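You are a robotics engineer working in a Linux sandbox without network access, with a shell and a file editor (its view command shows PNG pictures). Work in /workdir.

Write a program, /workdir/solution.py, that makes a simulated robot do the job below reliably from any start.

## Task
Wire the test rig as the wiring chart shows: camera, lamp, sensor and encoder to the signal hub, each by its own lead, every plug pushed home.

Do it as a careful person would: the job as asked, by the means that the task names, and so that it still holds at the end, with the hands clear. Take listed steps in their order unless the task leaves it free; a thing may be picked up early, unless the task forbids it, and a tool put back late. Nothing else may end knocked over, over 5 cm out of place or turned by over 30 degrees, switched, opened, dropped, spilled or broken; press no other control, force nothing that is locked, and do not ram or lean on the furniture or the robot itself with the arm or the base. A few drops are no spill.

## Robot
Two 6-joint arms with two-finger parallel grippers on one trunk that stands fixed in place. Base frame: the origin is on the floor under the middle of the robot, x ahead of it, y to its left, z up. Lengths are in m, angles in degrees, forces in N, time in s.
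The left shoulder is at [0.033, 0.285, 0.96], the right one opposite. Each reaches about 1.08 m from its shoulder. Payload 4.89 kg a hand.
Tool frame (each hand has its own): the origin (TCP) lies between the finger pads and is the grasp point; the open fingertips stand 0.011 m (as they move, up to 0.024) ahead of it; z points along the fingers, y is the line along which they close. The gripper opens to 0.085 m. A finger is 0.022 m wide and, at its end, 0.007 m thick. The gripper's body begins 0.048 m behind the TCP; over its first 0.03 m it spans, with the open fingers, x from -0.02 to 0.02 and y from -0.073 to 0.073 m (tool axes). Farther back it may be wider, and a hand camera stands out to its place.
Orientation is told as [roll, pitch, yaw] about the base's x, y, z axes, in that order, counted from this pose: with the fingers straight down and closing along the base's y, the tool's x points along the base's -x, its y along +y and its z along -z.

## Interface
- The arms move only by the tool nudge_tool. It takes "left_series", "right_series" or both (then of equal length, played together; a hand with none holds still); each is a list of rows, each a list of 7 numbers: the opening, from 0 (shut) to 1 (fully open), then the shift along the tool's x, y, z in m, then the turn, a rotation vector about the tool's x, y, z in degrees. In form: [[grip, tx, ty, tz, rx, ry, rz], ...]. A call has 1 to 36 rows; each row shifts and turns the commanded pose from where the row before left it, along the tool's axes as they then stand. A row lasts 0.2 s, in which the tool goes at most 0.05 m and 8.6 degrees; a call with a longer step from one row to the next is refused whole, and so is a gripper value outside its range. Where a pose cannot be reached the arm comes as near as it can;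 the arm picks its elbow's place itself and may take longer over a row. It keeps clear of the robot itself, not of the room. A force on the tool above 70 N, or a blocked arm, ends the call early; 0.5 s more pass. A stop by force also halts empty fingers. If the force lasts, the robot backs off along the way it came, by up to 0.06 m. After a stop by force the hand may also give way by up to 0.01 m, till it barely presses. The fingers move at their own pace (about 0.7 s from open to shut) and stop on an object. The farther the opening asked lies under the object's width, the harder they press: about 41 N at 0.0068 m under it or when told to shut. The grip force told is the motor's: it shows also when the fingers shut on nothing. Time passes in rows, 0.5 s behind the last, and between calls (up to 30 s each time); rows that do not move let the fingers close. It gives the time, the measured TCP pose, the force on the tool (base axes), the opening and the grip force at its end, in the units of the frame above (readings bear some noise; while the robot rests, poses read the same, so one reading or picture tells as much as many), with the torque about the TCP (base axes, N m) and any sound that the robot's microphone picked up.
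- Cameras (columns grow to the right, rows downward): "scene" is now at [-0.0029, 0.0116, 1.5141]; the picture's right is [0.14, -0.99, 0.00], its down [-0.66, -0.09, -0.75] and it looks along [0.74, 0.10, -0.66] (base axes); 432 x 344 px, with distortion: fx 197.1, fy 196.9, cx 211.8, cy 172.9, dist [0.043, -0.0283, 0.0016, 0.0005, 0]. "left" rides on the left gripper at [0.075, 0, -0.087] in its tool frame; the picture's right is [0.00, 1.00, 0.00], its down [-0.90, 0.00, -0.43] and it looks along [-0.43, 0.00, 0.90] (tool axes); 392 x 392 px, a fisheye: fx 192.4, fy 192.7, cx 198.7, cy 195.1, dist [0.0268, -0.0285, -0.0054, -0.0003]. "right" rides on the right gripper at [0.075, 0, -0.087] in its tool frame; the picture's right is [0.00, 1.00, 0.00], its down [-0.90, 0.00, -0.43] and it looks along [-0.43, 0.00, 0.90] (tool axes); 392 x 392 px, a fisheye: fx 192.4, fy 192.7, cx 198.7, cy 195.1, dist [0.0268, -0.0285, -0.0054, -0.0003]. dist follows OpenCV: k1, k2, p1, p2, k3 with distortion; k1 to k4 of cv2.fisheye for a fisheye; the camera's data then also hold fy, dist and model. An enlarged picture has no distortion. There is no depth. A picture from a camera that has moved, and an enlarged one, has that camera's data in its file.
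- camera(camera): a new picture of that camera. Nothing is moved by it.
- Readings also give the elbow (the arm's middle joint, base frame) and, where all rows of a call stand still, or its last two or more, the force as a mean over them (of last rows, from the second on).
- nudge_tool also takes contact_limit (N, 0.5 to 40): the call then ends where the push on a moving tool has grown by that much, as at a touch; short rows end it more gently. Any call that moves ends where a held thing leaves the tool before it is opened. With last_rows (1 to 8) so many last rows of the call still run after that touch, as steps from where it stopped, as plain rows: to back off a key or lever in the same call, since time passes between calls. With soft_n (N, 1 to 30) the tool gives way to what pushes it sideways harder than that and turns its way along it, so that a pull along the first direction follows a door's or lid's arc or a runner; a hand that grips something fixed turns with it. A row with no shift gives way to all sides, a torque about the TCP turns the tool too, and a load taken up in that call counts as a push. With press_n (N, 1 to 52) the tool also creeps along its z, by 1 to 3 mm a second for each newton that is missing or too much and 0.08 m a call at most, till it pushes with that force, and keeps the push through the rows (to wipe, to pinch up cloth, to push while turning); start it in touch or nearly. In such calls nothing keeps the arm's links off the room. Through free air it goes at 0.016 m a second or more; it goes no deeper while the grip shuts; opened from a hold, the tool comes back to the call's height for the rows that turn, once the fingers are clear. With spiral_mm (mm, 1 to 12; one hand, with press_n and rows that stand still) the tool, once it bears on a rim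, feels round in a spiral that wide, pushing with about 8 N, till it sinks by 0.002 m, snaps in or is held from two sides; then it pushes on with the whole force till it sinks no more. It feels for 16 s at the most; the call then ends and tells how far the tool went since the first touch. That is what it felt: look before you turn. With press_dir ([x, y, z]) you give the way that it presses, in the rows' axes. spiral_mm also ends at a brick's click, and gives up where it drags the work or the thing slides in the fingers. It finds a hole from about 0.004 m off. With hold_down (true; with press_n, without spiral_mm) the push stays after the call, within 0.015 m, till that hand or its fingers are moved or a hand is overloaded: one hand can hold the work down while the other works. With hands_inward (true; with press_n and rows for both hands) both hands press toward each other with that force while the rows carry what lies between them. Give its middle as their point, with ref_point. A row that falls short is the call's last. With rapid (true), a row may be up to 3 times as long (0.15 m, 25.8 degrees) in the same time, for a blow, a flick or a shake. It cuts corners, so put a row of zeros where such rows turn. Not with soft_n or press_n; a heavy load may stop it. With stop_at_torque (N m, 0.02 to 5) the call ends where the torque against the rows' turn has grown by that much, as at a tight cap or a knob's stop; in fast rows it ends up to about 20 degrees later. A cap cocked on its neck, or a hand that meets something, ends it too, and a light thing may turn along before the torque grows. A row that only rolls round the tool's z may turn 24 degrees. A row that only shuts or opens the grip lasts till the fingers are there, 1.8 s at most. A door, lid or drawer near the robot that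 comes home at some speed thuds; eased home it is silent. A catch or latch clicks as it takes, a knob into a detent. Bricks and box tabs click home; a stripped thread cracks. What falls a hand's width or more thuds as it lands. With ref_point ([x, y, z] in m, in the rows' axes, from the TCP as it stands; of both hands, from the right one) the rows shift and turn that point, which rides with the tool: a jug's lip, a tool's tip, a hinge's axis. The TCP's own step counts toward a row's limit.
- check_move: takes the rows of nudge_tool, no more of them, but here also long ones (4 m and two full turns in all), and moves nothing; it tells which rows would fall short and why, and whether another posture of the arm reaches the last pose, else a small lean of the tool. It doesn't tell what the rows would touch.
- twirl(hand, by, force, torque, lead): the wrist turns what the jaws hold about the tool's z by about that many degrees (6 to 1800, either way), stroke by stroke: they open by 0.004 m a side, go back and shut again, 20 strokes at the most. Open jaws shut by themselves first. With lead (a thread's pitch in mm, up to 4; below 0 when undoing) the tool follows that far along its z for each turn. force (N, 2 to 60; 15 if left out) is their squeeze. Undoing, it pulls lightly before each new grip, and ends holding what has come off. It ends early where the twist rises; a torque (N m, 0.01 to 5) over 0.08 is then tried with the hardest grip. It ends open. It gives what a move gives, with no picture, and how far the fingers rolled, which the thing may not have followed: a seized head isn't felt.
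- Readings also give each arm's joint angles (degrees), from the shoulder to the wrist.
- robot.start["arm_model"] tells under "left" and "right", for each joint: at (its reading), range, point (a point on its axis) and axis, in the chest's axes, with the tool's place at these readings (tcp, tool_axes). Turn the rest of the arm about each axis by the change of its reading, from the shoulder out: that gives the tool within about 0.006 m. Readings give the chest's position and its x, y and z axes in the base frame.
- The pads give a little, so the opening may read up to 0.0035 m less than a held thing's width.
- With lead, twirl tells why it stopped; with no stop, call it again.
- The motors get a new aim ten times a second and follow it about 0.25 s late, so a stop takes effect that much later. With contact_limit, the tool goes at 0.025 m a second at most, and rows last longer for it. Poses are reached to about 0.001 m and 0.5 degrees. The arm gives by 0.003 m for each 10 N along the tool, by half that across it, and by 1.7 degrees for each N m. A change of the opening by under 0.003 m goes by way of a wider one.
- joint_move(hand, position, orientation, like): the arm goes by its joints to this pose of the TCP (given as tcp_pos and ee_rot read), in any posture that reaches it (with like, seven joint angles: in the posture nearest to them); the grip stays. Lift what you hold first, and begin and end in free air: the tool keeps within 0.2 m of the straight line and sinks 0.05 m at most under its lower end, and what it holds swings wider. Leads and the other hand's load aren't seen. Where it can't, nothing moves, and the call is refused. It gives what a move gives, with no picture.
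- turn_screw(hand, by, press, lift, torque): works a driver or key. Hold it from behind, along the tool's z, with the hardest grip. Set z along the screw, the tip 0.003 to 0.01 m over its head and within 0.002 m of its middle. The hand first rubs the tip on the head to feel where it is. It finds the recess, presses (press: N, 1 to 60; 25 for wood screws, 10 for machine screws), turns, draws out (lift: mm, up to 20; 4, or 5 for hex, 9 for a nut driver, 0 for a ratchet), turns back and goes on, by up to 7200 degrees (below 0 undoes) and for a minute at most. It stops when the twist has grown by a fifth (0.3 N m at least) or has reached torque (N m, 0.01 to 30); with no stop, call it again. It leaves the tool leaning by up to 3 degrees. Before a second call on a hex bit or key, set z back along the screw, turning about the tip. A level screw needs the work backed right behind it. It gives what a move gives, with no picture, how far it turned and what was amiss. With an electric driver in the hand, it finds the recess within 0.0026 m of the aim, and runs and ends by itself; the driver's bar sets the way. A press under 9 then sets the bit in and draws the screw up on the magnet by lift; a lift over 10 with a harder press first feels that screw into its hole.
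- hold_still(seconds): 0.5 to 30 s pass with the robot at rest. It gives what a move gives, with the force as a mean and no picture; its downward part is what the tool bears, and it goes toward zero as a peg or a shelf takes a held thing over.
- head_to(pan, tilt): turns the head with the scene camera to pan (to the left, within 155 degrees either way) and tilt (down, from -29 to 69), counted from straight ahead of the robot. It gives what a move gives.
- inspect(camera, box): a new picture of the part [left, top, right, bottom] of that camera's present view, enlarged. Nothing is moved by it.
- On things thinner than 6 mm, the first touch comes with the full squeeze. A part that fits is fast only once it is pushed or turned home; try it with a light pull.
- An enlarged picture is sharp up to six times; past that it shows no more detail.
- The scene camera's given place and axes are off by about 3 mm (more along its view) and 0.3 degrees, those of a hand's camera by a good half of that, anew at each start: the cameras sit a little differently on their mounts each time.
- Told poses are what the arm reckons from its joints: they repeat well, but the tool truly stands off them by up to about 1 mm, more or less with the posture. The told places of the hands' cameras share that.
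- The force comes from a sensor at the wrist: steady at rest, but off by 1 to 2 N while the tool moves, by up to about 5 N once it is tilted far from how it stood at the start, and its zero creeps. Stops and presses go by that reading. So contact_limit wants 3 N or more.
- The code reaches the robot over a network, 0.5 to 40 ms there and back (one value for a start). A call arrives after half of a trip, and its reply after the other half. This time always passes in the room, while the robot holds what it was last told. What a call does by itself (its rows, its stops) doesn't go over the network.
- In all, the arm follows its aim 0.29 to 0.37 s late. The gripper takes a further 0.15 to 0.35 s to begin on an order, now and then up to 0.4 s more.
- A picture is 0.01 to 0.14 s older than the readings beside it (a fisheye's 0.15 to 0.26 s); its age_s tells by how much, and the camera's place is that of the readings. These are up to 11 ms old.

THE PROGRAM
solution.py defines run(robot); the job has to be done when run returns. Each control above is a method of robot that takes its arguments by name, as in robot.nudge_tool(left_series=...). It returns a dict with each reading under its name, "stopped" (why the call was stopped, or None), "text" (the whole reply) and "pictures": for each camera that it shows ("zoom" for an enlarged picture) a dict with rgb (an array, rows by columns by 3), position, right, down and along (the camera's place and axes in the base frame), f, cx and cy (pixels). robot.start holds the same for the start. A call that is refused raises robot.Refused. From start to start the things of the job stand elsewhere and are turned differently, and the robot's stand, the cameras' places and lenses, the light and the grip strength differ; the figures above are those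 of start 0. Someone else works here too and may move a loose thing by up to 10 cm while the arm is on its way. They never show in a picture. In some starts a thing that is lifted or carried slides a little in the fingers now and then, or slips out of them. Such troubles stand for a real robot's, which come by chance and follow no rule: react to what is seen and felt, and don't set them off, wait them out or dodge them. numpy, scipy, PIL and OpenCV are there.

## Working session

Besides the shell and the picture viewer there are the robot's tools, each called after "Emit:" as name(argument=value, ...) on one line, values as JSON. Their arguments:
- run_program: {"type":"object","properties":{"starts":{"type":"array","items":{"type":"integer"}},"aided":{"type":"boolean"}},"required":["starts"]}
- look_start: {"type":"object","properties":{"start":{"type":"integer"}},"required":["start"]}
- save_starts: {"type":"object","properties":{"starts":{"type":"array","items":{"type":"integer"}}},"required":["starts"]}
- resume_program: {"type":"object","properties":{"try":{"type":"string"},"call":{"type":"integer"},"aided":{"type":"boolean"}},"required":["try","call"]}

Start 0 reads:
clock: 0.0
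left_tcp_pos: [0.5272, 0.1903, 1.094]
left_ee_rot: [0.0, 0.1, 0.0]
left_contact_force: [0.0, 0.0, 0.0]
left_torque: [0.0, 0.0, 0.0]
left_finger_gap: 0.0853
left_gripper_force: 0.2
left_joint angles: [11.2, 1.9, 0.0, 95.2, 97.1, 89.9, 11.2]
left_elbow: [0.0731, 0.4101, 1.3851]
right_tcp_pos: [0.5333, -0.175, 1.0348]
right_ee_rot: [0.0, -0.1, 0.0]
right_contact_force: [0.0, 0.0, 0.0]
right_torque: [0.0, 0.0, 0.0]
right_finger_gap: 0.0853
right_gripper_force: 0.0
right_joint angles: [12.8, 5.2, 0.0, 100.6, 105.9, 90.0, 12.8]
right_elbow: [0.0959, -0.405, 1.3829]
chest position: [-0.0, -0.0001, 0.96]
chest axes: [[1.0, -0.0004, 0.0], [0.0004, 1.0, 0.0], [0.0, 0.0, 1.0]]
head pan, tilt: [7.9, 41.5]
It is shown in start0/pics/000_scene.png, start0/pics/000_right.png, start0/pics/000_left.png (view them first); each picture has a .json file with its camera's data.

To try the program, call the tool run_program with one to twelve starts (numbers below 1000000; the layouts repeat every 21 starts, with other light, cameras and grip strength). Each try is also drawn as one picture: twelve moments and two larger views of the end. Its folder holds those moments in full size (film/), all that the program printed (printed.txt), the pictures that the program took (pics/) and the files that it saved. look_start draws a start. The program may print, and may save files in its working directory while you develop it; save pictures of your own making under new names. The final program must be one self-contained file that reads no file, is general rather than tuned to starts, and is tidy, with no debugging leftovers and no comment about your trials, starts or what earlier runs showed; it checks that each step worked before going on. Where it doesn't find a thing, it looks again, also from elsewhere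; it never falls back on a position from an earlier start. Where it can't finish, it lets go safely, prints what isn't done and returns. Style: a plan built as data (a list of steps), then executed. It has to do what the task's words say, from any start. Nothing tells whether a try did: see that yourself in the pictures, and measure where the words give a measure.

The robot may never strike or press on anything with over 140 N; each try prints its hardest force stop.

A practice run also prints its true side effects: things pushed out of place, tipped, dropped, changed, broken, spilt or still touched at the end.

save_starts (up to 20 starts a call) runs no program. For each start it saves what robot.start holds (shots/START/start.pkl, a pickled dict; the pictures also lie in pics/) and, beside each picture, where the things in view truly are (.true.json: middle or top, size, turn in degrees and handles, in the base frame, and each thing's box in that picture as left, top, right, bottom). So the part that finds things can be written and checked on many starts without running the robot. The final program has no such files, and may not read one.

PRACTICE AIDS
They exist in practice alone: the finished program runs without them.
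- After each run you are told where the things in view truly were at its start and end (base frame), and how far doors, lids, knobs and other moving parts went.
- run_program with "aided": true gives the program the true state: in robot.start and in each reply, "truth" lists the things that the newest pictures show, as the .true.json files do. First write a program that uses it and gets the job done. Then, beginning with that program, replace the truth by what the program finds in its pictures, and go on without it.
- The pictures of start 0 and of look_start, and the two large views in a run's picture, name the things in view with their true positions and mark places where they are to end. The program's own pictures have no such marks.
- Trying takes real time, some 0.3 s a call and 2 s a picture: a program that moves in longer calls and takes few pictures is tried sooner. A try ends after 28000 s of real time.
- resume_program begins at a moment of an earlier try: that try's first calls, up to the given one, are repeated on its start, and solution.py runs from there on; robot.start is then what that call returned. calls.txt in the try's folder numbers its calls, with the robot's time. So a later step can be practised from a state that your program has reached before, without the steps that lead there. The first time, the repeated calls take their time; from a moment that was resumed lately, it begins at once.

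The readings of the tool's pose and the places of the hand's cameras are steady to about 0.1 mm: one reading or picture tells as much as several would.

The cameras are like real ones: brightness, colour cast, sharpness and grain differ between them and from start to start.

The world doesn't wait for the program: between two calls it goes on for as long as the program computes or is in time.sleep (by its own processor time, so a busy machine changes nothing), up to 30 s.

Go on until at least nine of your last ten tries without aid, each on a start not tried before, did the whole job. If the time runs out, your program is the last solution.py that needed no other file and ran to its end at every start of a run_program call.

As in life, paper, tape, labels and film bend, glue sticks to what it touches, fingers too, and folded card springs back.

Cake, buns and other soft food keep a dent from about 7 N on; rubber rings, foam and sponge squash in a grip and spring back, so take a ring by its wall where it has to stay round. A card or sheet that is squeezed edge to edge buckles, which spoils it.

```bash
cd /workdir && ls -laR . | head -60 && cat start0/pics/*.json && nproc && free -g && python3 -V
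```

```text
.:
total 16
drwxr-xr-x  4 agent agent 4096 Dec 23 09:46 .
drwxr-xr-x 22 root  root  4096 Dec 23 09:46 ..
drwxr-xr-x  2 agent agent 4096 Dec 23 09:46 pics
drwxr-xr-x  3 agent agent 4096 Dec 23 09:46 start0

./pics:
total 8
drwxr-xr-x 2 agent agent 4096 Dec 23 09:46 .
drwxr-xr-x 4 agent agent 4096 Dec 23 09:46 ..

./start0:
total 12
drwxr-xr-x 3 agent agent 4096 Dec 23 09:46 .
drwxr-xr-x 4 agent agent 4096 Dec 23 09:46 ..
drwxr-xr-x 2 agent agent 4096 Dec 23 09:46 pics

./start0/pics:
total 624
drwxr-xr-x 2 agent agent   4096 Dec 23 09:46 .
drwxr-xr-x 3 agent agent   4096 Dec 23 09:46 ..
-rw-r--r-- 1 agent agent    275 Jan  1  1970 000_left.json
-rw-r--r-- 1 agent agent 205718 Jan  1  1970 000_left.png
-rw-r--r-- 1 agent agent    275 Jan  1  1970 000_right.json
-rw-r--r-- 1 agent agent 202724 Jan  1  1970 000_right.png
-rw-r--r-- 1 agent agent    275 Jan  1  1970 000_scene.json
-rw-r--r-- 1 agent agent 203485 Jan  1  1970 000_scene.png
{"position": [0.4527, 0.1906, 1.1812], "right": [0.0014, 1.0, -0.0008], "down": [0.9035, -0.0009, 0.4286], "along": [0.4286, -0.0013, -0.9035], "f": 192.4, "cx": 198.7, "cy": 195.1, "fy": 192.7, "dist": [0.0268, -0.0285, -0.0054, -0.0003], "model": "fisheye", "age_s": 0.209}{"position": [0.4583, -0.1751, 1.1224], "right": [0.0017, 1.0, -0.0003], "down": [0.9023, -0.0014, 0.4313], "along": [0.4313, -0.001, -0.9023], "f": 192.4, "cx": 198.7, "cy": 195.1, "fy": 192.7, "dist": [0.0268, -0.0285, -0.0054, -0.0003], "model": "fisheye", "age_s": 0.219}{"position": [-0.0029, 0.0116, 1.5141], "right": [0.1373, -0.9905, 0.0], "down": [-0.6564, -0.091, -0.7489], "along": [0.7419, 0.1028, -0.6626], "f": 197.1, "cx": 211.8, "cy": 172.9, "fy": 196.9, "dist": [0.043, -0.0283, 0.0016, 0.0005, 0], "model": "radial", "age_s": 0.022}2
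               total        used        free      shared  buff/cache   available
Mem:               3           0           3           0           0           3
Swap:              0           0           0
Python 3.13.15
```

View /workdir/start0/pics/000_scene.png

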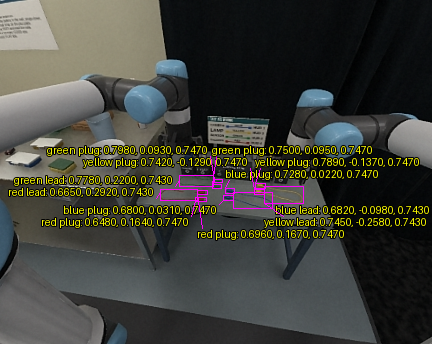

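View /workdir/start0/pics/000_right.png

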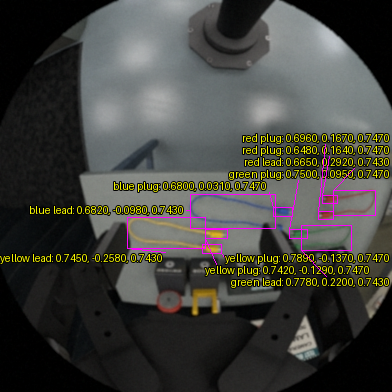

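View /workdir/start0/pics/000_left.png

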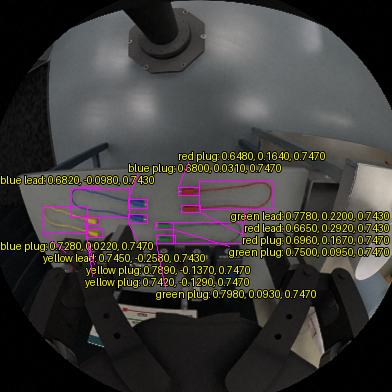

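Emit:
save_starts(starts=[0,1,2,3,4,5,6,7,8,9,10,11,12,13,14,15,16,17,18,19])

```text
shots/0: start.pkl, pics/000_scene.true.json, pics/000_right.true.json, pics/000_left.true.json
shots/1: start.pkl, pics/000_scene.true.json, pics/000_right.true.json, pics/000_left.true.json
shots/2: start.pkl, pics/000_scene.true.json, pics/000_right.true.json, pics/000_left.true.json
shots/3: start.pkl, pics/000_scene.true.json, pics/000_right.true.json, pics/000_left.true.json
shots/4: start.pkl, pics/000_scene.true.json, pics/000_right.true.json, pics/000_left.true.json
shots/5: start.pkl, pics/000_scene.true.json, pics/000_right.true.json, pics/000_left.true.json
shots/6: start.pkl, pics/000_scene.true.json, pics/000_right.true.json, pics/000_left.true.json
shots/7: start.pkl, pics/000_scene.true.json, pics/000_right.true.json, pics/000_left.true.json
shots/8: start.pkl, pics/000_scene.true.json, pics/000_right.true.json, pics/000_left.true.json
shots/9: start.pkl, pics/000_scene.true.json, pics/000_right.true.json, pics/000_left.true.json
shots/10: start.pkl, pics/000_scene.true.json, pics/000_right.true.json, pics/000_left.true.json
shots/11: start.pkl, pics/000_scene.true.json, pics/000_right.true.json, pics/000_left.true.json
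shots/12: start.pkl, pics/000_scene.true.json, pics/000_right.true.json, pics/000_left.true.json
shots/13: start.pkl, pics/000_scene.true.json, pics/000_right.true.json, pics/000_left.true.json
shots/14: start.pkl, pics/000_scene.true.json, pics/000_right.true.json, pics/000_left.true.json
shots/15: start.pkl, pics/000_scene.true.json, pics/000_right.true.json, pics/000_left.true.json
shots/16: start.pkl, pics/000_scene.true.json, pics/000_right.true.json, pics/000_left.true.json
shots/17: start.pkl, pics/000_scene.true.json, pics/000_right.true.json, pics/000_left.true.json
shots/18: start.pkl, pics/000_scene.true.json, pics/000_right.true.json, pics/000_left.true.json
shots/19: start.pkl, pics/000_scene.true.json, pics/000_right.true.json, pics/000_left.true.json
```

Emit:
look_start(start=1)

```text
clock: 0.0
left_tcp_pos: [0.5984, 0.2936, 1.0994]
left_ee_rot: [0.0, 0.0, 0.0]
left_contact_force: [0.0, 0.0, 0.0]
left_torque: [0.0, 0.0, 0.0]
left_finger_gap: 0.0851
left_gripper_force: 0.1
left_joint angles: [-0.9, 6.3, 0.0, 89.8, 96.1, 90.0, -0.9]
left_elbow: [0.107, 0.4138, 1.3819]
right_tcp_pos: [0.5361, -0.1642, 1.0862]
right_ee_rot: [0.0, 0.0, -0.1]
right_contact_force: [0.0, 0.0, 0.0]
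right_torque: [0.0, 0.0, 0.0]
right_finger_gap: 0.0851
right_gripper_force: 0.0
right_joint angles: [13.9, 4.7, 0.0, 93.4, 98.2, 90.0, 13.9]
right_elbow: [0.092, -0.4054, 1.3838]
chest position: [0.0002, 0.0001, 0.9601]
chest axes: [[1.0, -0.0004, 0.0], [0.0004, 1.0, 0.0], [0.0, 0.0, 1.0]]
head pan, tilt: [2.8, 44.1]
pictures: runs/002_start1/pics/000_scene.png, runs/002_start1/pics/000_right.png, runs/002_start1/pics/000_left.png
```

```bash
cd /workdir && ls -R shots/0 runs; cat shots/0/pics/000_scene.true.json; echo; cat shots/0/pics/000_left.true.json; echo; python3 -c "
import pickle
d=pickle.load(open('shots/0/start.pkl','rb'))
for k,v in d.items():
    if k=='pictures':
        for c,p in v.items(): print(c,{kk:(vv if kk!='rgb' else vv.shape) for kk,vv in p.items()})
    else: print(k,repr(v))
"; pip list 2>/dev/null; fc-list | head -20
```

```text
runs:
002_start1

runs/002_start1:
pics

runs/002_start1/pics:
000_left.json
000_left.png
000_right.json
000_right.png
000_scene.json
000_scene.png

shots/0:
pics
start.pkl

shots/0/pics:
000_left.json
000_left.png
000_left.true.json
000_right.json
000_right.png
000_right.true.json
000_scene.json
000_scene.png
000_scene.true.json
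{"time_s": 0.0, "things": [{"name": "blue lead", "centre": [0.682, -0.098, 0.743], "corners": [[0.686, -0.185, 0.742], [0.723, -0.001, 0.747], [0.676, 0.007, 0.747], [0.647, -0.173, 0.742]], "top_z": 0.747, "box": [233, 192, 272, 208]}, {"name": "blue plug", "centre": [0.728, 0.022, 0.747], "size": [0.015, 0.015, 0.052], "yaw": 170.0, "tilt": 90, "foot_top_z": [0.74, 0.755], "box": [225, 188, 234, 193]}, {"name": "blue plug", "centre": [0.68, 0.031, 0.747], "size": [0.015, 0.015, 0.052], "yaw": 170.0, "tilt": 90, "foot_top_z": [0.74, 0.755], "box": [223, 195, 233, 200]}, {"name": "yellow lead", "centre": [0.745, -0.258, 0.743], "corners": [[0.756, -0.337, 0.742], [0.785, -0.161, 0.747], [0.738, -0.153, 0.747], [0.707, -0.331, 0.742]], "top_z": 0.747, "box": [264, 186, 303, 203]}, {"name": "yellow plug", "centre": [0.789, -0.137, 0.747], "size": [0.015, 0.015, 0.052], "yaw": 171.0, "tilt": 90, "foot_top_z": [0.74, 0.755], "box": [255, 183, 265, 188]}, {"name": "yellow plug", "centre": [0.742, -0.129, 0.747], "size": [0.015, 0.015, 0.052], "yaw": 171.0, "tilt": 90, "foot_top_z": [0.74, 0.755], "box": [254, 189, 264, 194]}, {"name": "green lead", "centre": [0.778, 0.22, 0.743], "corners": [[0.751, 0.118, 0.747], [0.799, 0.117, 0.747], [0.801, 0.298, 0.742], [0.753, 0.3, 0.742]], "top_z": 0.747, "box": [179, 175, 213, 186]}, {"name": "green plug", "centre": [0.75, 0.095, 0.747], "size": [0.015, 0.015, 0.052], "yaw": -2.0, "tilt": 90, "foot_top_z": [0.74, 0.755], "box": [212, 184, 221, 188]}, {"name": "green plug", "centre": [0.798, 0.093, 0.747], "size": [0.015, 0.015, 0.052], "yaw": -2.0, "tilt": 90, "foot_top_z": [0.74, 0.755], "box": [214, 179, 222, 182]}, {"name": "red lead", "centre": [0.665, 0.292, 0.743], "corners": [[0.647, 0.188, 0.747], [0.695, 0.191, 0.747], [0.684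, 0.369, 0.742], [0.634, 0.369, 0.742]], "top_z": 0.747, "box": [160, 189, 197, 200]}, {"name": "red plug", "centre": [0.648, 0.164, 0.747], "size": [0.015, 0.015, 0.052], "yaw": 3.0, "tilt": 90, "foot_top_z": [0.74, 0.755], "box": [195, 197, 206, 201]}, {"name": "red plug", "centre": [0.696, 0.167, 0.747], "size": [0.015, 0.015, 0.052], "yaw": 3.0, "tilt": 90, "foot_top_z": [0.74, 0.755], "box": [197, 190, 207, 194]}]}
{"time_s": 0.0, "things": [{"name": "blue lead", "centre": [0.682, -0.098, 0.743], "corners": [[0.686, -0.185, 0.742], [0.723, -0.001, 0.747], [0.676, 0.007, 0.747], [0.647, -0.173, 0.742]], "top_z": 0.747, "box": [71, 188, 129, 217]}, {"name": "blue plug", "centre": [0.728, 0.022, 0.747], "size": [0.015, 0.015, 0.052], "yaw": 170.0, "tilt": 90, "foot_top_z": [0.74, 0.755], "box": [128, 214, 147, 223]}, {"name": "blue plug", "centre": [0.68, 0.031, 0.747], "size": [0.015, 0.015, 0.052], "yaw": 170.0, "tilt": 90, "foot_top_z": [0.74, 0.755], "box": [128, 199, 147, 208]}, {"name": "yellow lead", "centre": [0.745, -0.258, 0.743], "corners": [[0.756, -0.337, 0.742], [0.785, -0.161, 0.747], [0.738, -0.153, 0.747], [0.707, -0.331, 0.742]], "top_z": 0.747, "box": [43, 206, 87, 233]}, {"name": "yellow plug", "centre": [0.789, -0.137, 0.747], "size": [0.015, 0.015, 0.052], "yaw": 171.0, "tilt": 90, "foot_top_z": [0.74, 0.755], "box": [86, 229, 102, 237]}, {"name": "yellow plug", "centre": [0.742, -0.129, 0.747], "size": [0.015, 0.015, 0.052], "yaw": 171.0, "tilt": 90, "foot_top_z": [0.74, 0.755], "box": [85, 217, 99, 224]}, {"name": "green lead", "centre": [0.778, 0.22, 0.743], "corners": [[0.751, 0.118, 0.747], [0.799, 0.117, 0.747], [0.801, 0.298, 0.742], [0.753, 0.3, 0.742]], "top_z": 0.747, "box": [173, 222, 242, 243]}, {"name": "green plug", "centre": [0.75,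 0.095, 0.747], "size": [0.015, 0.015, 0.052], "yaw": -2.0, "tilt": 90, "foot_top_z": [0.74, 0.755], "box": [155, 222, 173, 229]}, {"name": "green plug", "centre": [0.798, 0.093, 0.747], "size": [0.015, 0.015, 0.052], "yaw": -2.0, "tilt": 90, "foot_top_z": [0.74, 0.755], "box": [156, 235, 175, 243]}, {"name": "red lead", "centre": [0.665, 0.292, 0.743], "corners": [[0.647, 0.188, 0.747], [0.695, 0.191, 0.747], [0.684, 0.369, 0.742], [0.634, 0.369, 0.742]], "top_z": 0.747, "box": [199, 181, 272, 209]}, {"name": "red plug", "centre": [0.648, 0.164, 0.747], "size": [0.015, 0.015, 0.052], "yaw": 3.0, "tilt": 90, "foot_top_z": [0.74, 0.755], "box": [178, 187, 199, 195]}, {"name": "red plug", "centre": [0.696, 0.167, 0.747], "size": [0.015, 0.015, 0.052], "yaw": 3.0, "tilt": 90, "foot_top_z": [0.74, 0.755], "box": [181, 205, 200, 212]}]}
stopped None
text 'clock: 0.0\nleft_tcp_pos: [0.5272, 0.1903, 1.094]\nleft_ee_rot: [0.0, 0.1, 0.0]\nleft_contact_force: [0.0, 0.0, 0.0]\nleft_torque: [0.0, 0.0, 0.0]\nleft_finger_gap: 0.0853\nleft_gripper_force: 0.2\nleft_joint angles: [11.2, 1.9, 0.0, 95.2, 97.1, 89.9, 11.2]\nleft_elbow: [0.0731, 0.4101, 1.3851]\nright_tcp_pos: [0.5333, -0.175, 1.0348]\nright_ee_rot: [0.0, -0.1, 0.0]\nright_contact_force: [0.0, 0.0, 0.0]\nright_torque: [0.0, 0.0, 0.0]\nright_finger_gap: 0.0853\nright_gripper_force: 0.0\nright_joint angles: [12.8, 5.2, 0.0, 100.6, 105.9, 90.0, 12.8]\nright_elbow: [0.0959, -0.405, 1.3829]\nchest position: [-0.0, -0.0001, 0.96]\nchest axes: [[1.0, -0.0004, 0.0], [0.0004, 1.0, 0.0], [0.0, 0.0, 1.0]]\nhead pan, tilt: [7.9, 41.5]'
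clock 0.0
left_tcp_pos [0.5272, 0.1903, 1.094]
left_ee_rot [0.0, 0.1, 0.0]
left_contact_force [0.0, 0.0, 0.0]
left_torque [0.0, 0.0, 0.0]
left_finger_gap 0.0853
left_gripper_force 0.2
left_joint angles [11.2, 1.9, 0.0, 95.2, 97.1, 89.9, 11.2]
left_elbow [0.0731, 0.4101, 1.3851]
right_tcp_pos [0.5333, -0.175, 1.0348]
right_ee_rot [0.0, -0.1, 0.0]
right_contact_force [0.0, 0.0, 0.0]
right_torque [0.0, 0.0, 0.0]
right_finger_gap 0.0853
right_gripper_force 0.0
right_joint angles [12.8, 5.2, 0.0, 100.6, 105.9, 90.0, 12.8]
right_elbow [0.0959, -0.405, 1.3829]
chest position [-0.0, -0.0001, 0.96]
chest axes [[1.0, -0.0004, 0.0], [0.0004, 1.0, 0.0], [0.0, 0.0, 1.0]]
head pan, tilt [7.9, 41.5]
scene {'position': array([-0.0029,  0.0116,  1.5141]), 'right': array([ 0.1373, -0.9905,  0.    ]), 'down': array([-0.6564, -0.091 , -0.7489]), 'along': array([ 0.7419,  0.1028, -0.6626]), 'f': 197.1, 'cx': 211.8, 'cy': 172.9, 'fy': 196.9, 'dist': array([ 0.043 , -0.0283,  0.0016,  0.0005,  0.    ]), 'model': 'radial', 'age_s': 0.022, 'rgb': (344, 432, 3)}
right {'position': array([ 0.4583, -0.1751,  1.1224]), 'right': array([ 1.7e-03,  1.0e+00, -3.0e-04]), 'down': array([ 0.9023, -0.0014,  0.4313]), 'along': array([ 0.4313, -0.001 , -0.9023]), 'f': 192.4, 'cx': 198.7, 'cy': 195.1, 'fy': 192.7, 'dist': array([ 0.0268, -0.0285, -0.0054, -0.0003]), 'model': 'fisheye', 'age_s': 0.219, 'rgb': (392, 392, 3)}
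left {'position': array([0.4527, 0.1906, 1.1812]), 'right': array([ 1.4e-03,  1.0e+00, -8.0e-04]), 'down': array([ 9.035e-01, -9.000e-04,  4.286e-01]), 'along': array([ 0.4286, -0.0013, -0.9035]), 'f': 192.4, 'cx': 198.7, 'cy': 195.1, 'fy': 192.7, 'dist': array([ 0.0268, -0.0285, -0.0054, -0.0003]), 'model': 'fisheye', 'age_s': 0.209, 'rgb': (392, 392, 3)}
arm_model {'left': {'at': [11.2, 1.92, 0.0, 95.21, 97.06, 89.94, 11.19], 'range': [[-170.0, 170.0], [-95.0, 112.0], [0.0, 0.0], [2.0, 164.0], [-66.0, 273.0], [-170.0, 170.0], [-175.0, 175.0]], 'point': [[0.06, 0.42, 0.0], [0.0332, 0.2846, 0.0], [0.0332, 0.2846, 0.0], [0.0726, 0.4104, 0.4248], [0.4542, 0.3348, 0.3761], [0.4295, 0.2102, 0.3761], [0.5275, 0.1907, 0.276]], 'axis': [[0.0, 0.0, -1.0], [0.1943, 0.9809, 0.0], [0.0, 0.0, 0.0], [0.1943, 0.9809, 0.0], [-0.1943, -0.9809, 0.0], [0.9809, -0.1943, -0.0012], [0.0014, 0.0008, 1.0]], 'slides': [False, False, False, False, False, False, False], 'tcp': [0.5273, 0.1906, 0.1339], 'tool_axes': [[-1.0, 0.0002, 0.0014], [0.0002, 1.0, -0.0008], [-0.0014, -0.0008, -1.0]]}, 'right': {'at': [12.84, 5.21, 0.0, 100.57, 105.86, 90.03, 12.85], 'range': [[-170.0, 170.0], [-95.0, 112.0], [0.0, 0.0], [2.0, 164.0], [-66.0, 273.0], [-170.0, 170.0], [-175.0, 175.0]], 'point': [[0.06, -0.42, 0.0], [0.0293, -0.2854, 0.0], [0.0293, -0.2854, 0.0], [0.0961, -0.4046, 0.4232], [0.4639, -0.3208, 0.3166], [0.4356, -0.197, 0.3166], [0.5333, -0.1748, 0.2168]], 'axis': [[0.0, 0.0, 1.0], [-0.2222, 0.975, 0.0], [0.0, 0.0, 0.0], [-0.2222, 0.975, 0.0], [0.2222, -0.975, 0.0], [-0.975, -0.2222, -0.0014], [0.0015, -0.0001, -1.0]], 'slides': [False, False, False, False, False, False, False], 'tcp': [0.5335, -0.1748, 0.0747], 'tool_axes': [[-1.0, 0.0002, -0.0015], [0.0002, 1.0, -0.0001], [0.0015, -0.0001, -1.0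]]}}bash: fc-list: command not found
```

View /workdir/shots/0/pics/000_scene.png

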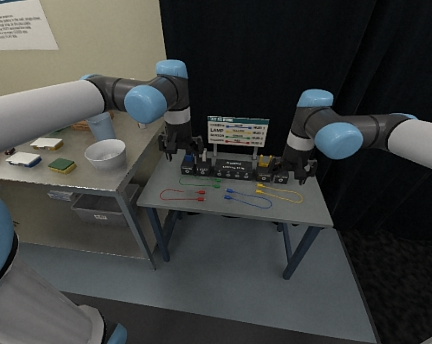

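Emit:
run_program(starts=[0])

```text
start 0: the program ran to its end; ended at 0 s after 5 calls; force stops 0; side effects: none; picture: runs/003_start0/film.png
truly, at the start (base frame, m): blue lead middle [0.682, -0.098, 0.743]; blue plug middle [0.728, 0.022, 0.747], turned 170.0 degrees; blue plug middle [0.68, 0.031, 0.747], turned 170.0 degrees; yellow lead middle [0.745, -0.258, 0.743]; yellow plug middle [0.789, -0.137, 0.747], turned 171.0 degrees; yellow plug middle [0.742, -0.129, 0.747], turned 171.0 degrees; green lead middle [0.778, 0.22, 0.743]; green plug middle [0.75, 0.095, 0.747], turned -2.0 degrees; green plug middle [0.798, 0.093, 0.747], turned -2.0 degrees; red lead middle [0.665, 0.292, 0.743]; red plug middle [0.648, 0.164, 0.747], turned 3.0 degrees; red plug middle [0.696, 0.167, 0.747], turned 3.0 degrees
truly, at the end (base frame, m): blue lead middle [0.682, -0.098, 0.743]; blue plug middle [0.728, 0.022, 0.747], turned 170.0 degrees; blue plug middle [0.68, 0.031, 0.747], turned 170.0 degrees; yellow lead middle [0.745, -0.258, 0.743]; yellow plug middle [0.789, -0.137, 0.747], turned 171.0 degrees; yellow plug middle [0.742, -0.129, 0.747], turned 171.0 degrees; green lead middle [0.778, 0.22, 0.743]; green plug middle [0.75, 0.095, 0.747], turned -2.0 degrees; green plug middle [0.798, 0.093, 0.747], turned -2.0 degrees; red lead middle [0.665, 0.292, 0.743]; red plug middle [0.648, 0.164, 0.747], turned 3.0 degrees; red plug middle [0.696, 0.167, 0.747], turned 3.0 degrees
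5.71 times; it has an f, cx and cy of its own
{'position': array([-0.0029,  0.0115,  1.5141]), 'right': array([ 0.1375, -0.9905,  0.    ]), 'down': array([-0.6563, -0.0911, -0.749 ]), 'along': array([ 0.7418,  0.103 , -0.6626]), 'f': 1124.5, 'cx': 67.2, 'cy': 404.4, 'age_s': 0.018, 'rgb': (343, 432, 3)}
6.01 times; it has an f, cx and cy of its own
{'position': array([-0.0029,  0.0115,  1.5141]), 'right': array([ 0.1377, -0.9905,  0.    ]), 'down': array([-0.6563, -0.0912, -0.7489]), 'along': array([ 0.7418,  0.1031, -0.6626]), 'f': 1183.8, 'cx': 250.8, 'cy': 218.8, 'age_s': 0.025, 'rgb': (343, 432, 3)}
6.04 times; it has an f, cx and cy of its own
{'position': array([-0.0029,  0.0116,  1.5141]), 'right': array([ 0.1377, -0.9905,  0.    ]), 'down': array([-0.6563, -0.0912, -0.7489]), 'along': array([ 0.7418,  0.1031, -0.6626]), 'f': 1190.9, 'cx': -49.6, 'cy': 219.1, 'age_s': 0.022, 'rgb': (343, 432, 3)}
5.42 times; it has an f, cx and cy of its own
{'position': array([-0.0028,  0.0116,  1.5141]), 'right': array([ 0.1377, -0.9905,  0.    ]), 'down': array([-0.6563, -0.0913, -0.7489]), 'along': array([ 0.7418,  0.1031, -0.6626]), 'f': 1067.5, 'cx': 333.4, 'cy': 92.6, 'age_s': 0.018, 'rgb': (343, 432, 3)}
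4.85 times; it has an f, cx and cy of its own
{'position': array([-0.0028,  0.0116,  1.5141]), 'right': array([ 0.1377, -0.9905,  0.    ]), 'down': array([-0.6563, -0.0913, -0.7489]), 'along': array([ 0.7418,  0.1031, -0.6626]), 'f': 956.0, 'cx': -39.8, 'cy': 100.8, 'age_s': 0.025, 'rgb': (343, 432, 3)}
['Refused', '_answer', '_n', 'start']
```

```bash
cd /workdir && ls -R runs/003_start0; cat runs/003_start0/calls.txt; python3 -c "
from PIL import Image
import glob
fs=sorted(glob.glob('runs/003_start0/pics/*zoom*.png'))
print(fs)
im=Image.new('RGB',(432*3,343*2))
for i,f in enumerate(fs): im.paste(Image.open(f),(432*(i%3),343*(i//3)))
im.save('/tmp/m.png')
"
```

```text
runs/003_start0:
calls.txt
film
film.png
pics
printed.txt
solution.py

runs/003_start0/film:
00_0s.png
01_0s.png
02_0s.png
03_0s.png
04_0s.png
05_0s.png
06_0s.png
07_0s.png
08_0s.png
09_0s.png
10_0s.png
11_0s.png

runs/003_start0/pics:
000_left.json
000_left.png
000_right.json
000_right.png
000_scene.json
000_scene.png
001_zoom.json
001_zoom.png
002_zoom.json
002_zoom.png
003_zoom.json
003_zoom.png
004_zoom.json
004_zoom.png
005_zoom.json
005_zoom.png
1 0.0 s inspect
2 0.1 s inspect
3 0.1 s inspect
4 0.1 s inspect
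5 0.2 s inspect
['runs/003_start0/pics/001_zoom.png', 'runs/003_start0/pics/002_zoom.png', 'runs/003_start0/pics/003_zoom.png', 'runs/003_start0/pics/004_zoom.png', 'runs/003_start0/pics/005_zoom.png']
```

View /tmp/m.png

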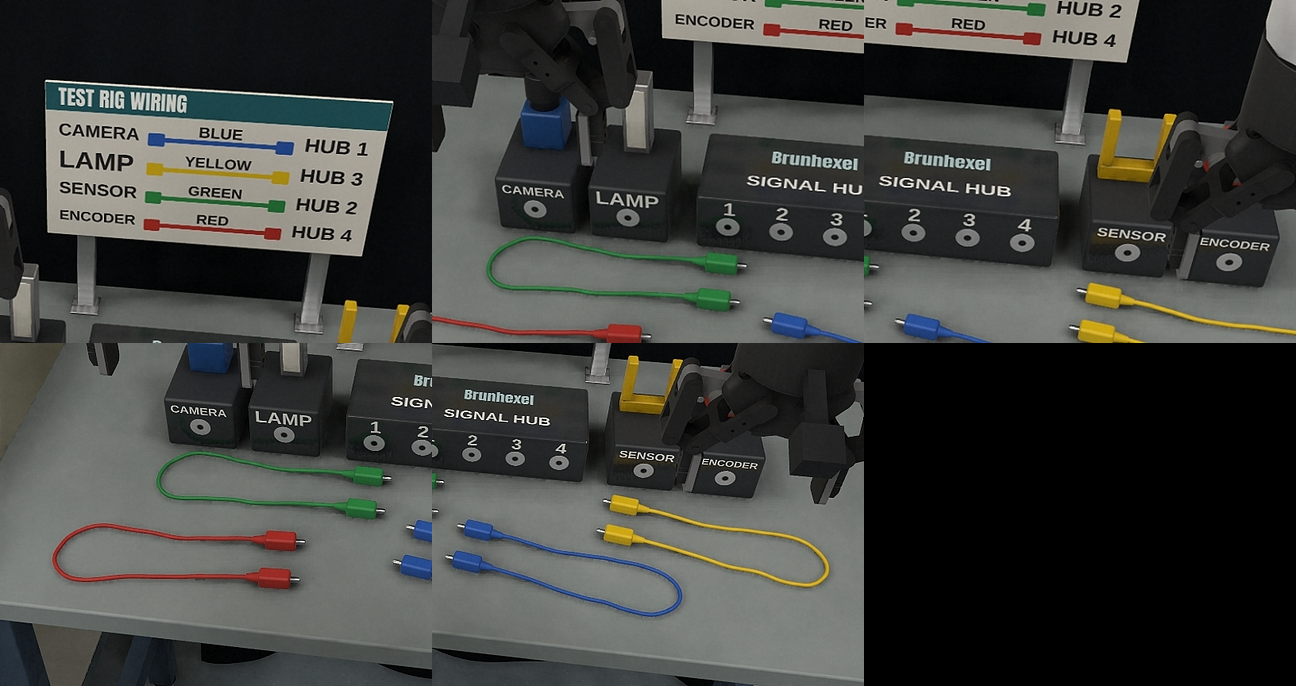

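View /workdir/runs/003_start0/film.png

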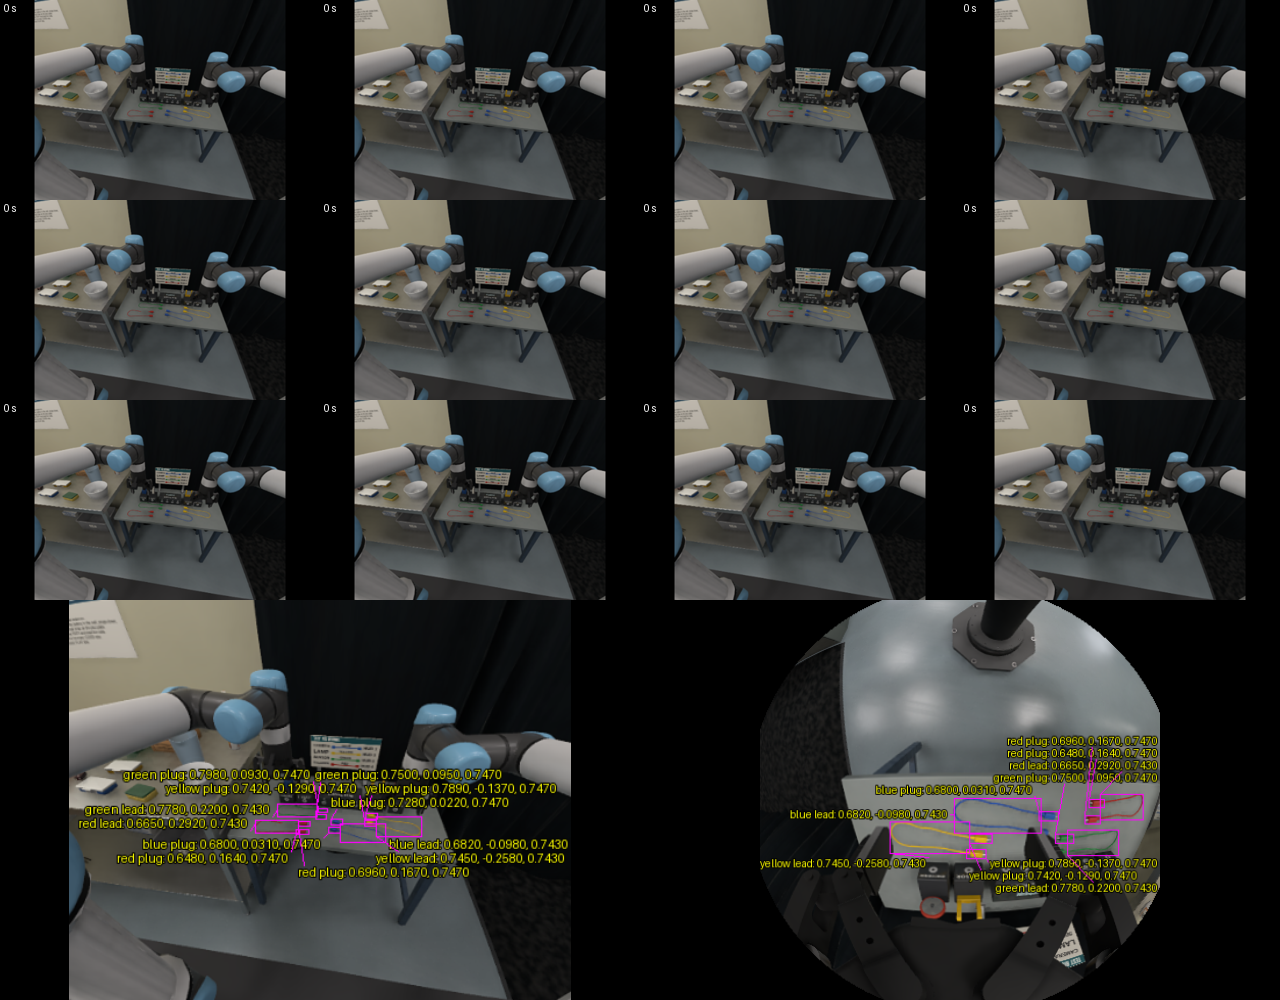

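```bash
cd /workdir && python3 -c "
from PIL import Image
import json,pickle
im=Image.new('RGB',(400*4,300*5))
for i in range(20):
    d=json.load(open(f'shots/{i}/pics/000_scene.true.json'))
    bs=[t['box'] for t in d['things']]
    cx=(min(b[0] for b in bs)+max(b[2] for b in bs))//2; cy=(min(b[1] for b in bs)+max(b[3] for b in bs))//2
    im.paste(Image.open(f'shots/{i}/pics/000_scene.png').crop((cx-100,cy-100,cx+100,cy+50)).resize((400,300),Image.LANCZOS),(400*(i%4),300*(i//4)))
    s=pickle.load(open(f'shots/{i}/start.pkl','rb'))
    print(i, s['left_tcp_pos'], s['right_tcp_pos'], s['head pan, tilt'], s['chest position'], s['pictures']['scene']['position'], s['pictures']['scene']['f'], s['pictures']['left']['f'], s['pictures']['left']['rgb'].shape)
    print('   ', [(t['name'][0],t['centre'][:2],t['yaw']) for t in d['things'] if 'plug' in t['name']], set(t['centre'][2] for t in d['things']), set(tuple(t['size']) for t in d['things'] if 'size' in t), set(t['name'] for t in d['things'] if 'lead' in t['name']))
im.save('/tmp/m.png')
"
```

```text
0 [0.5272, 0.1903, 1.094] [0.5333, -0.175, 1.0348] [7.9, 41.5] [-0.0, -0.0001, 0.96] [-0.0029  0.0116  1.5141] 197.1 192.4 (392, 392, 3)
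    [('b', [0.728, 0.022], 170.0), ('b', [0.68, 0.031], 170.0), ('y', [0.789, -0.137], 171.0), ('y', [0.742, -0.129], 171.0), ('g', [0.75, 0.095], -2.0), ('g', [0.798, 0.093], -2.0), ('r', [0.648, 0.164], 3.0), ('r', [0.696, 0.167], 3.0)] {0.743, 0.747} {(0.015, 0.015, 0.052)} {'blue lead', 'green lead', 'yellow lead', 'red lead'}
1 [0.5984, 0.2936, 1.0994] [0.5361, -0.1642, 1.0862] [2.8, 44.1] [0.0002, 0.0001, 0.9601] [-0.004   0.004   1.5104] 209.9 192.4 (392, 392, 3)
    [('b', [0.776, -0.015], 170.0), ('b', [0.729, -0.006], 170.0), ('y', [0.825, -0.112], -179.0), ('y', [0.777, -0.113], -179.0), ('g', [0.785, 0.091], -8.0), ('g', [0.833, 0.084], -8.0), ('r', [0.7, 0.197], 21.0), ('r', [0.745, 0.214], 21.0)] {0.743, 0.747, 0.938} {(0.176, 0.172, 0.076), (0.015, 0.015, 0.052)} {'blue lead', 'green lead', 'yellow lead', 'red lead'}Traceback (most recent call last):
  File "<string>", line 7, in <module>
    bs=[t['box'] for t in d['things']]
        ~^^^^^^^
KeyError: 'box'
```

View /tmp/m.png

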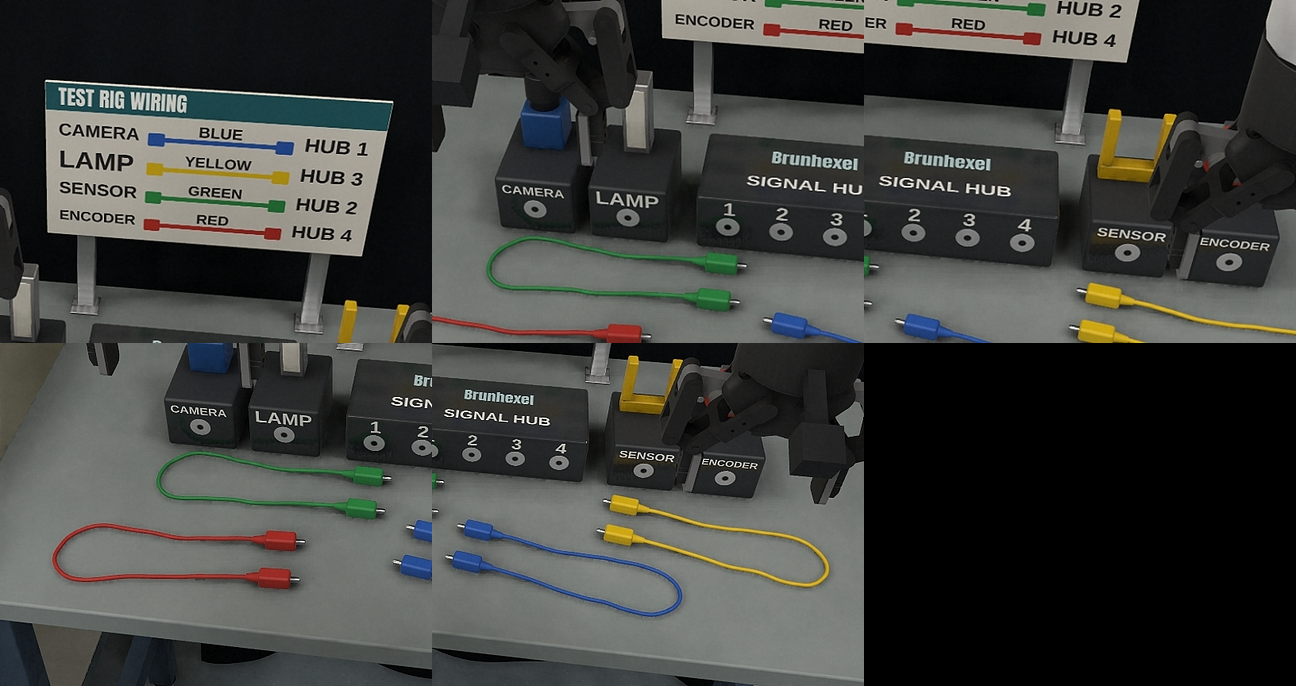

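```bash
cd /workdir && python3 -c "
from PIL import Image
import json,pickle
im=Image.new('RGB',(400*4,300*5))
for i in range(20):
    d=json.load(open(f'shots/{i}/pics/000_scene.true.json'))
    bs=[t['box'] for t in d['things'] if 'box' in t and ('plug' in t['name'] or 'lead' in t['name'])]
    cx=(min(b[0] for b in bs)+max(b[2] for b in bs))//2; cy=(min(b[1] for b in bs)+max(b[3] for b in bs))//2
    im.paste(Image.open(f'shots/{i}/pics/000_scene.png').crop((cx-100,cy-100,cx+100,cy+50)).resize((400,300),Image.LANCZOS),(400*(i%4),300*(i//4)))
    s=pickle.load(open(f'shots/{i}/start.pkl','rb'))
    print(i, s['left_tcp_pos'], s['right_tcp_pos'], s['head pan, tilt'], s['pictures']['scene']['position'], s['pictures']['scene']['f'], s['pictures']['left']['f'])
    print('   ', [(t['name'][0],t['centre'][:2],t['yaw']) for t in d['things'] if 'plug' in t['name']], set(t['centre'][2] for t in d['things'] if 'plug' in t['name']), [(t['name'],t['centre']) for t in d['things'] if 'lead' not in t['name'] and 'plug' not in t['name']])
im.save('/tmp/m.png')
"
```

```text
0 [0.5272, 0.1903, 1.094] [0.5333, -0.175, 1.0348] [7.9, 41.5] [-0.0029  0.0116  1.5141] 197.1 192.4
    [('b', [0.728, 0.022], 170.0), ('b', [0.68, 0.031], 170.0), ('y', [0.789, -0.137], 171.0), ('y', [0.742, -0.129], 171.0), ('g', [0.75, 0.095], -2.0), ('g', [0.798, 0.093], -2.0), ('r', [0.648, 0.164], 3.0), ('r', [0.696, 0.167], 3.0)] {0.747} []
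1 [0.5984, 0.2936, 1.0994] [0.5361, -0.1642, 1.0862] [2.8, 44.1] [-0.004   0.004   1.5104] 209.9 192.4
    [('b', [0.776, -0.015], 170.0), ('b', [0.729, -0.006], 170.0), ('y', [0.825, -0.112], -179.0), ('y', [0.777, -0.113], -179.0), ('g', [0.785, 0.091], -8.0), ('g', [0.833, 0.084], -8.0), ('r', [0.7, 0.197], 21.0), ('r', [0.745, 0.214], 21.0)] {0.747} [('wash bowl', [0.75, 0.62, 0.938])]
2 [0.6393, 0.3141, 1.0218] [0.5384, -0.1551, 1.0409] [8.7, 40.0] [-0.0019  0.0129  1.5163] 197.6 192.4
    [('b', [0.769, 0.038], 163.0), ('b', [0.723, 0.052], 163.0), ('y', [0.829, -0.056], -167.0), ('y', [0.782, -0.066], -167.0), ('g', [0.777, 0.175], 17.0), ('g', [0.826, 0.196], 13.0), ('r', [0.683, 0.239], -15.0), ('r', [0.731, 0.227], -18.0)] {0.747} [('wash bowl', [0.75, 0.67, 0.938])]
3 [0.6554, 0.3691, 1.0442] [0.6821, -0.2995, 1.0581] [2.1, 44.8] [-0.0046  0.0029  1.5094] 188.3 192.4
    [('b', [0.723, -0.007], -150.0), ('b', [0.681, -0.031], -150.0), ('y', [0.791, -0.159], 179.0), ('y', [0.743, -0.158], 179.0), ('g', [0.725, 0.082], 35.0), ('g', [0.773, 0.095], 27.0), ('r', [0.669, 0.125], 40.0), ('r', [0.706, 0.155], 38.0)] {0.747} [('wash bowl', [0.7, 0.62, 0.938])]
4 [0.5981, 0.2665, 1.1071] [0.5295, -0.1831, 1.0402] [3.4, 45.8] [-0.0055  0.0048  1.5079] 187.7 192.4
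    [('b', [0.681, -0.068], 162.0), ('b', [0.635, -0.053], 162.0), ('y', [0.776, -0.12], 156.0), ('y', [0.733, -0.101], 156.0), ('g', [0.677, 0.03], -2.0), ('g', [0.725, 0.028], -2.0), ('r', [0.633, 0.127], 20.0), ('r', [0.678, 0.144], 20.0)] {0.747} [('wash bowl', [0.7, 0.62, 0.938])]
5 [0.6054, 0.2781, 1.0769] [0.6343, -0.2628, 1.0218] [-0.1, 46.1] [-5.6000e-03 -2.0000e-04  1.5074e+00] 206.4 192.4
    [('b', [0.714, -0.027], 178.0), ('b', [0.666, -0.025], 178.0), ('y', [0.764, -0.136], 173.0), ('y', [0.717, -0.13], 173.0), ('g', [0.739, 0.083], -24.0), ('g', [0.783, 0.063], -24.0), ('r', [0.651, 0.135], 36.0), ('r', [0.69, 0.163], 36.0)] {0.747} [('wash bowl', [0.7, 0.57, 0.938])]
6 [0.6521, 0.263, 1.1016] [0.5466, -0.3046, 1.1102] [1.2, 44.8] [-0.0046  0.0017  1.5093] 206.0 192.4
    [('b', [0.78, -0.002], -166.0), ('b', [0.734, -0.013], -166.0), ('y', [0.766, -0.179], -147.0), ('y', [0.726, -0.206], -147.0), ('g', [0.734, 0.076], 10.0), ('g', [0.781, 0.085], 10.0), ('r', [0.635, 0.046], 13.0), ('r', [0.682, 0.057], 13.0)] {0.747} [('wash bowl', [0.7, 0.57, 0.938])]
7 [0.559, 0.362, 1.0743] [0.5294, -0.1843, 1.1095] [-2.5, 34.1] [ 0.0025 -0.0039  1.5252] 196.3 192.4
    [('b', [0.725, 0.077], 166.0), ('b', [0.678, 0.089], 166.0), ('y', [0.789, -0.052], 166.0), ('y', [0.743, -0.04], 166.0), ('g', [0.738, 0.162], 9.0), ('g', [0.785, 0.17], 9.0), ('r', [0.648, 0.197], 18.0), ('r', [0.694, 0.212], 18.0)] {0.747} [('wash bowl', [0.7, 0.67, 0.938])]
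8 [0.7131, 0.3502, 1.0279] [0.5375, -0.1583, 1.0988] [12.1, 48.6] [-0.0095  0.0164  1.504 ] 200.9 192.4
    [('b', [0.704, 0.031], 157.0), ('b', [0.66, 0.05], 157.0), ('y', [0.801, 0.045], -178.0), ('y', [0.753, 0.044], -178.0), ('g', [0.724, 0.2], -2.0), ('g', [0.772, 0.199], -2.0), ('r', [0.659, 0.127], -8.0), ('r', [0.706, 0.121], -8.0)] {0.747} [('wash bowl', [0.7, 0.67, 0.938])]
9 [0.5288, 0.2885, 1.0772] [0.6826, -0.3238, 1.0454] [6.4, 45.8] [-0.0059  0.009   1.508 ] 186.8 192.4
    [('b', [0.673, 0.005], -167.0), ('b', [0.625, -0.005], -167.0), ('y', [0.771, -0.111], 176.0), ('y', [0.714, -0.11], 176.0), ('g', [0.736, 0.087], -11.0), ('g', [0.783, 0.078], -11.0), ('r', [0.666, 0.188], -27.0), ('r', [0.709, 0.167], -27.0)] {0.747, 0.75} [('wash bowl', [0.7, 0.62, 0.938])]
10 [0.6567, 0.2561, 1.0553] [0.5555, -0.221, 1.0167] [3.0, 45.4] [-0.0051  0.0043  1.5085] 214.9 192.4
    [('b', [0.682, -0.173], 161.0), ('b', [0.637, -0.158], 161.0), ('y', [0.78, -0.157], 164.0), ('y', [0.734, -0.143], 164.0), ('g', [0.733, 0.066], -31.0), ('g', [0.774, 0.041], -31.0), ('r', [0.634, 0.155], 27.0), ('r', [0.677, 0.178], 27.0)] {0.747} [('wash bowl', [0.7, 0.62, 0.938])]
11 [0.562, 0.2723, 1.0404] [0.6795, -0.2172, 1.0227] [5.1, 43.5] [-0.0038  0.0073  1.5112] 202.9 192.4
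    [('b', [0.701, 0.013], -164.0), ('b', [0.655, 0.0], -164.0), ('y', [0.784, -0.059], 179.0), ('y', [0.736, -0.058], 179.0), ('g', [0.745, 0.134], 9.0), ('g', [0.793, 0.142], 9.0), ('r', [0.622, 0.172], -2.0), ('r', [0.67, 0.17], -2.0)] {0.747} [('wash bowl', [0.7, 0.62, 0.938])]
12 [0.5466, 0.3353, 1.0671] [0.5446, -0.1325, 1.0383] [11.3, 35.2] [2.0000e-04 1.7300e-02 1.5235e+00] 222.2 192.4
    [('b', [0.749, -0.012], -171.0), ('b', [0.702, -0.02], -171.0), ('y', [0.816, -0.08], -166.0), ('y', [0.769, -0.091], -166.0), ('g', [0.763, 0.058], -33.0), ('g', [0.803, 0.032], -33.0), ('r', [0.687, 0.158], -38.0), ('r', [0.725, 0.128], -38.0)] {0.747} [('wash bowl', [0.75, 0.67, 0.938])]
13 [0.5077, 0.2364, 1.0808] [0.6256, -0.2424, 1.0298] [-7.9, 37.4] [-2.0000e-04 -1.2000e-02  1.5202e+00] 199.8 192.4
    [('b', [0.835, 0.026], 156.0), ('b', [0.791, 0.045], 156.0), ('y', [0.798, -0.072], 177.0), ('y', [0.75, -0.069], 177.0), ('g', [0.794, 0.176], -11.0), ('g', [0.841, 0.168], -11.0), ('r', [0.665, 0.047], 4.0), ('r', [0.713, 0.051], 4.0)] {0.747} []
14 [0.6965, 0.3623, 1.0491] [0.6045, -0.2053, 1.0964] [2.3, 34.9] [0.002  0.0036 1.524 ] 214.4 192.4
    [('b', [0.686, -0.063], -171.0), ('b', [0.639, -0.071], -171.0), ('y', [0.776, -0.011], -176.0), ('y', [0.728, -0.014], -176.0), ('g', [0.732, 0.152], 24.0), ('g', [0.776, 0.171], 24.0), ('r', [0.637, 0.087], -26.0), ('r', [0.681, 0.066], -26.0)] {0.747} [('wash bowl', [0.7, 0.62, 0.938]), ('measuring jug', [0.9, 0.75, 0.972])]
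15 [0.556, 0.2861, 1.0795] [0.6506, -0.2951, 1.0911] [-2.7, 45.1] [-0.0049 -0.0038  1.5089] 209.5 192.4
    [('b', [0.708, -0.007], 149.0), ('b', [0.666, 0.017], 149.0), ('y', [0.755, -0.104], 170.0), ('y', [0.708, -0.095], 170.0), ('g', [0.745, 0.116], 7.0), ('g', [0.795, 0.118], 7.0), ('r', [0.633, 0.16], -29.0), ('r', [0.676, 0.136], -25.0)] {0.747} [('wash bowl', [0.7, 0.62, 0.938])]
16 [0.673, 0.3226, 1.0628] [0.5687, -0.2631, 1.0094] [1.0, 43.9] [-3.8000e-03  1.5000e-03  1.5106e+00] 212.9 192.4
    [('b', [0.771, 0.019], 156.0), ('b', [0.727, 0.039], 156.0), ('y', [0.759, -0.096], 178.0), ('y', [0.711, -0.094], 178.0), ('g', [0.728, 0.153], 6.0), ('g', [0.776, 0.158], 6.0), ('r', [0.62, 0.125], -3.0), ('r', [0.668, 0.123], -3.0)] {0.747} [('wash bowl', [0.7, 0.62, 0.938])]
17 [0.5842, 0.3566, 1.0249] [0.6017, -0.2314, 1.0755] [3.8, 41.2] [-0.0021  0.0056  1.5145] 189.5 192.4
    [('b', [0.767, 0.055], -171.0), ('b', [0.72, 0.048], -171.0), ('y', [0.84, -0.034], -159.0), ('y', [0.795, -0.051], -159.0), ('g', [0.793, 0.151], 6.0), ('g', [0.839, 0.143], 4.0), ('r', [0.704, 0.169], -26.0), ('r', [0.746, 0.148], -21.0)] {0.747, 0.748} [('wash bowl', [0.75, 0.67, 0.938])]
18 [0.6344, 0.2573, 1.0805] [0.6544, -0.331, 1.0245] [-6.8, 46.0] [-0.0061 -0.0095  1.5077] 200.6 192.4
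    [('b', [0.679, -0.158], 158.0), ('b', [0.634, -0.14], 158.0), ('y', [0.773, -0.236], 169.0), ('y', [0.726, -0.227], 169.0), ('g', [0.744, -0.019], 34.0), ('g', [0.784, 0.008], 34.0), ('r', [0.651, 0.042], 28.0), ('r', [0.694, 0.065], 28.0)] {0.747} [('wash bowl', [0.7, 0.52, 0.938])]
19 [0.5682, 0.2639, 1.0119] [0.514, -0.223, 1.0962] [-5.4, 38.2] [-2.000e-04 -8.000e-03  1.519e+00] 205.0 192.4
    [('b', [0.754, -0.229], -167.0), ('b', [0.707, -0.24], -167.0), ('y', [0.835, -0.094], 156.0), ('y', [0.791, -0.074], 156.0), ('g', [0.782, 0.062], 12.0), ('g', [0.828, 0.072], 12.0), ('r', [0.682, -0.047], -26.0), ('r', [0.725, -0.067], -26.0)] {0.747} [('wash bowl', [0.75, 0.57, 0.938])]
```

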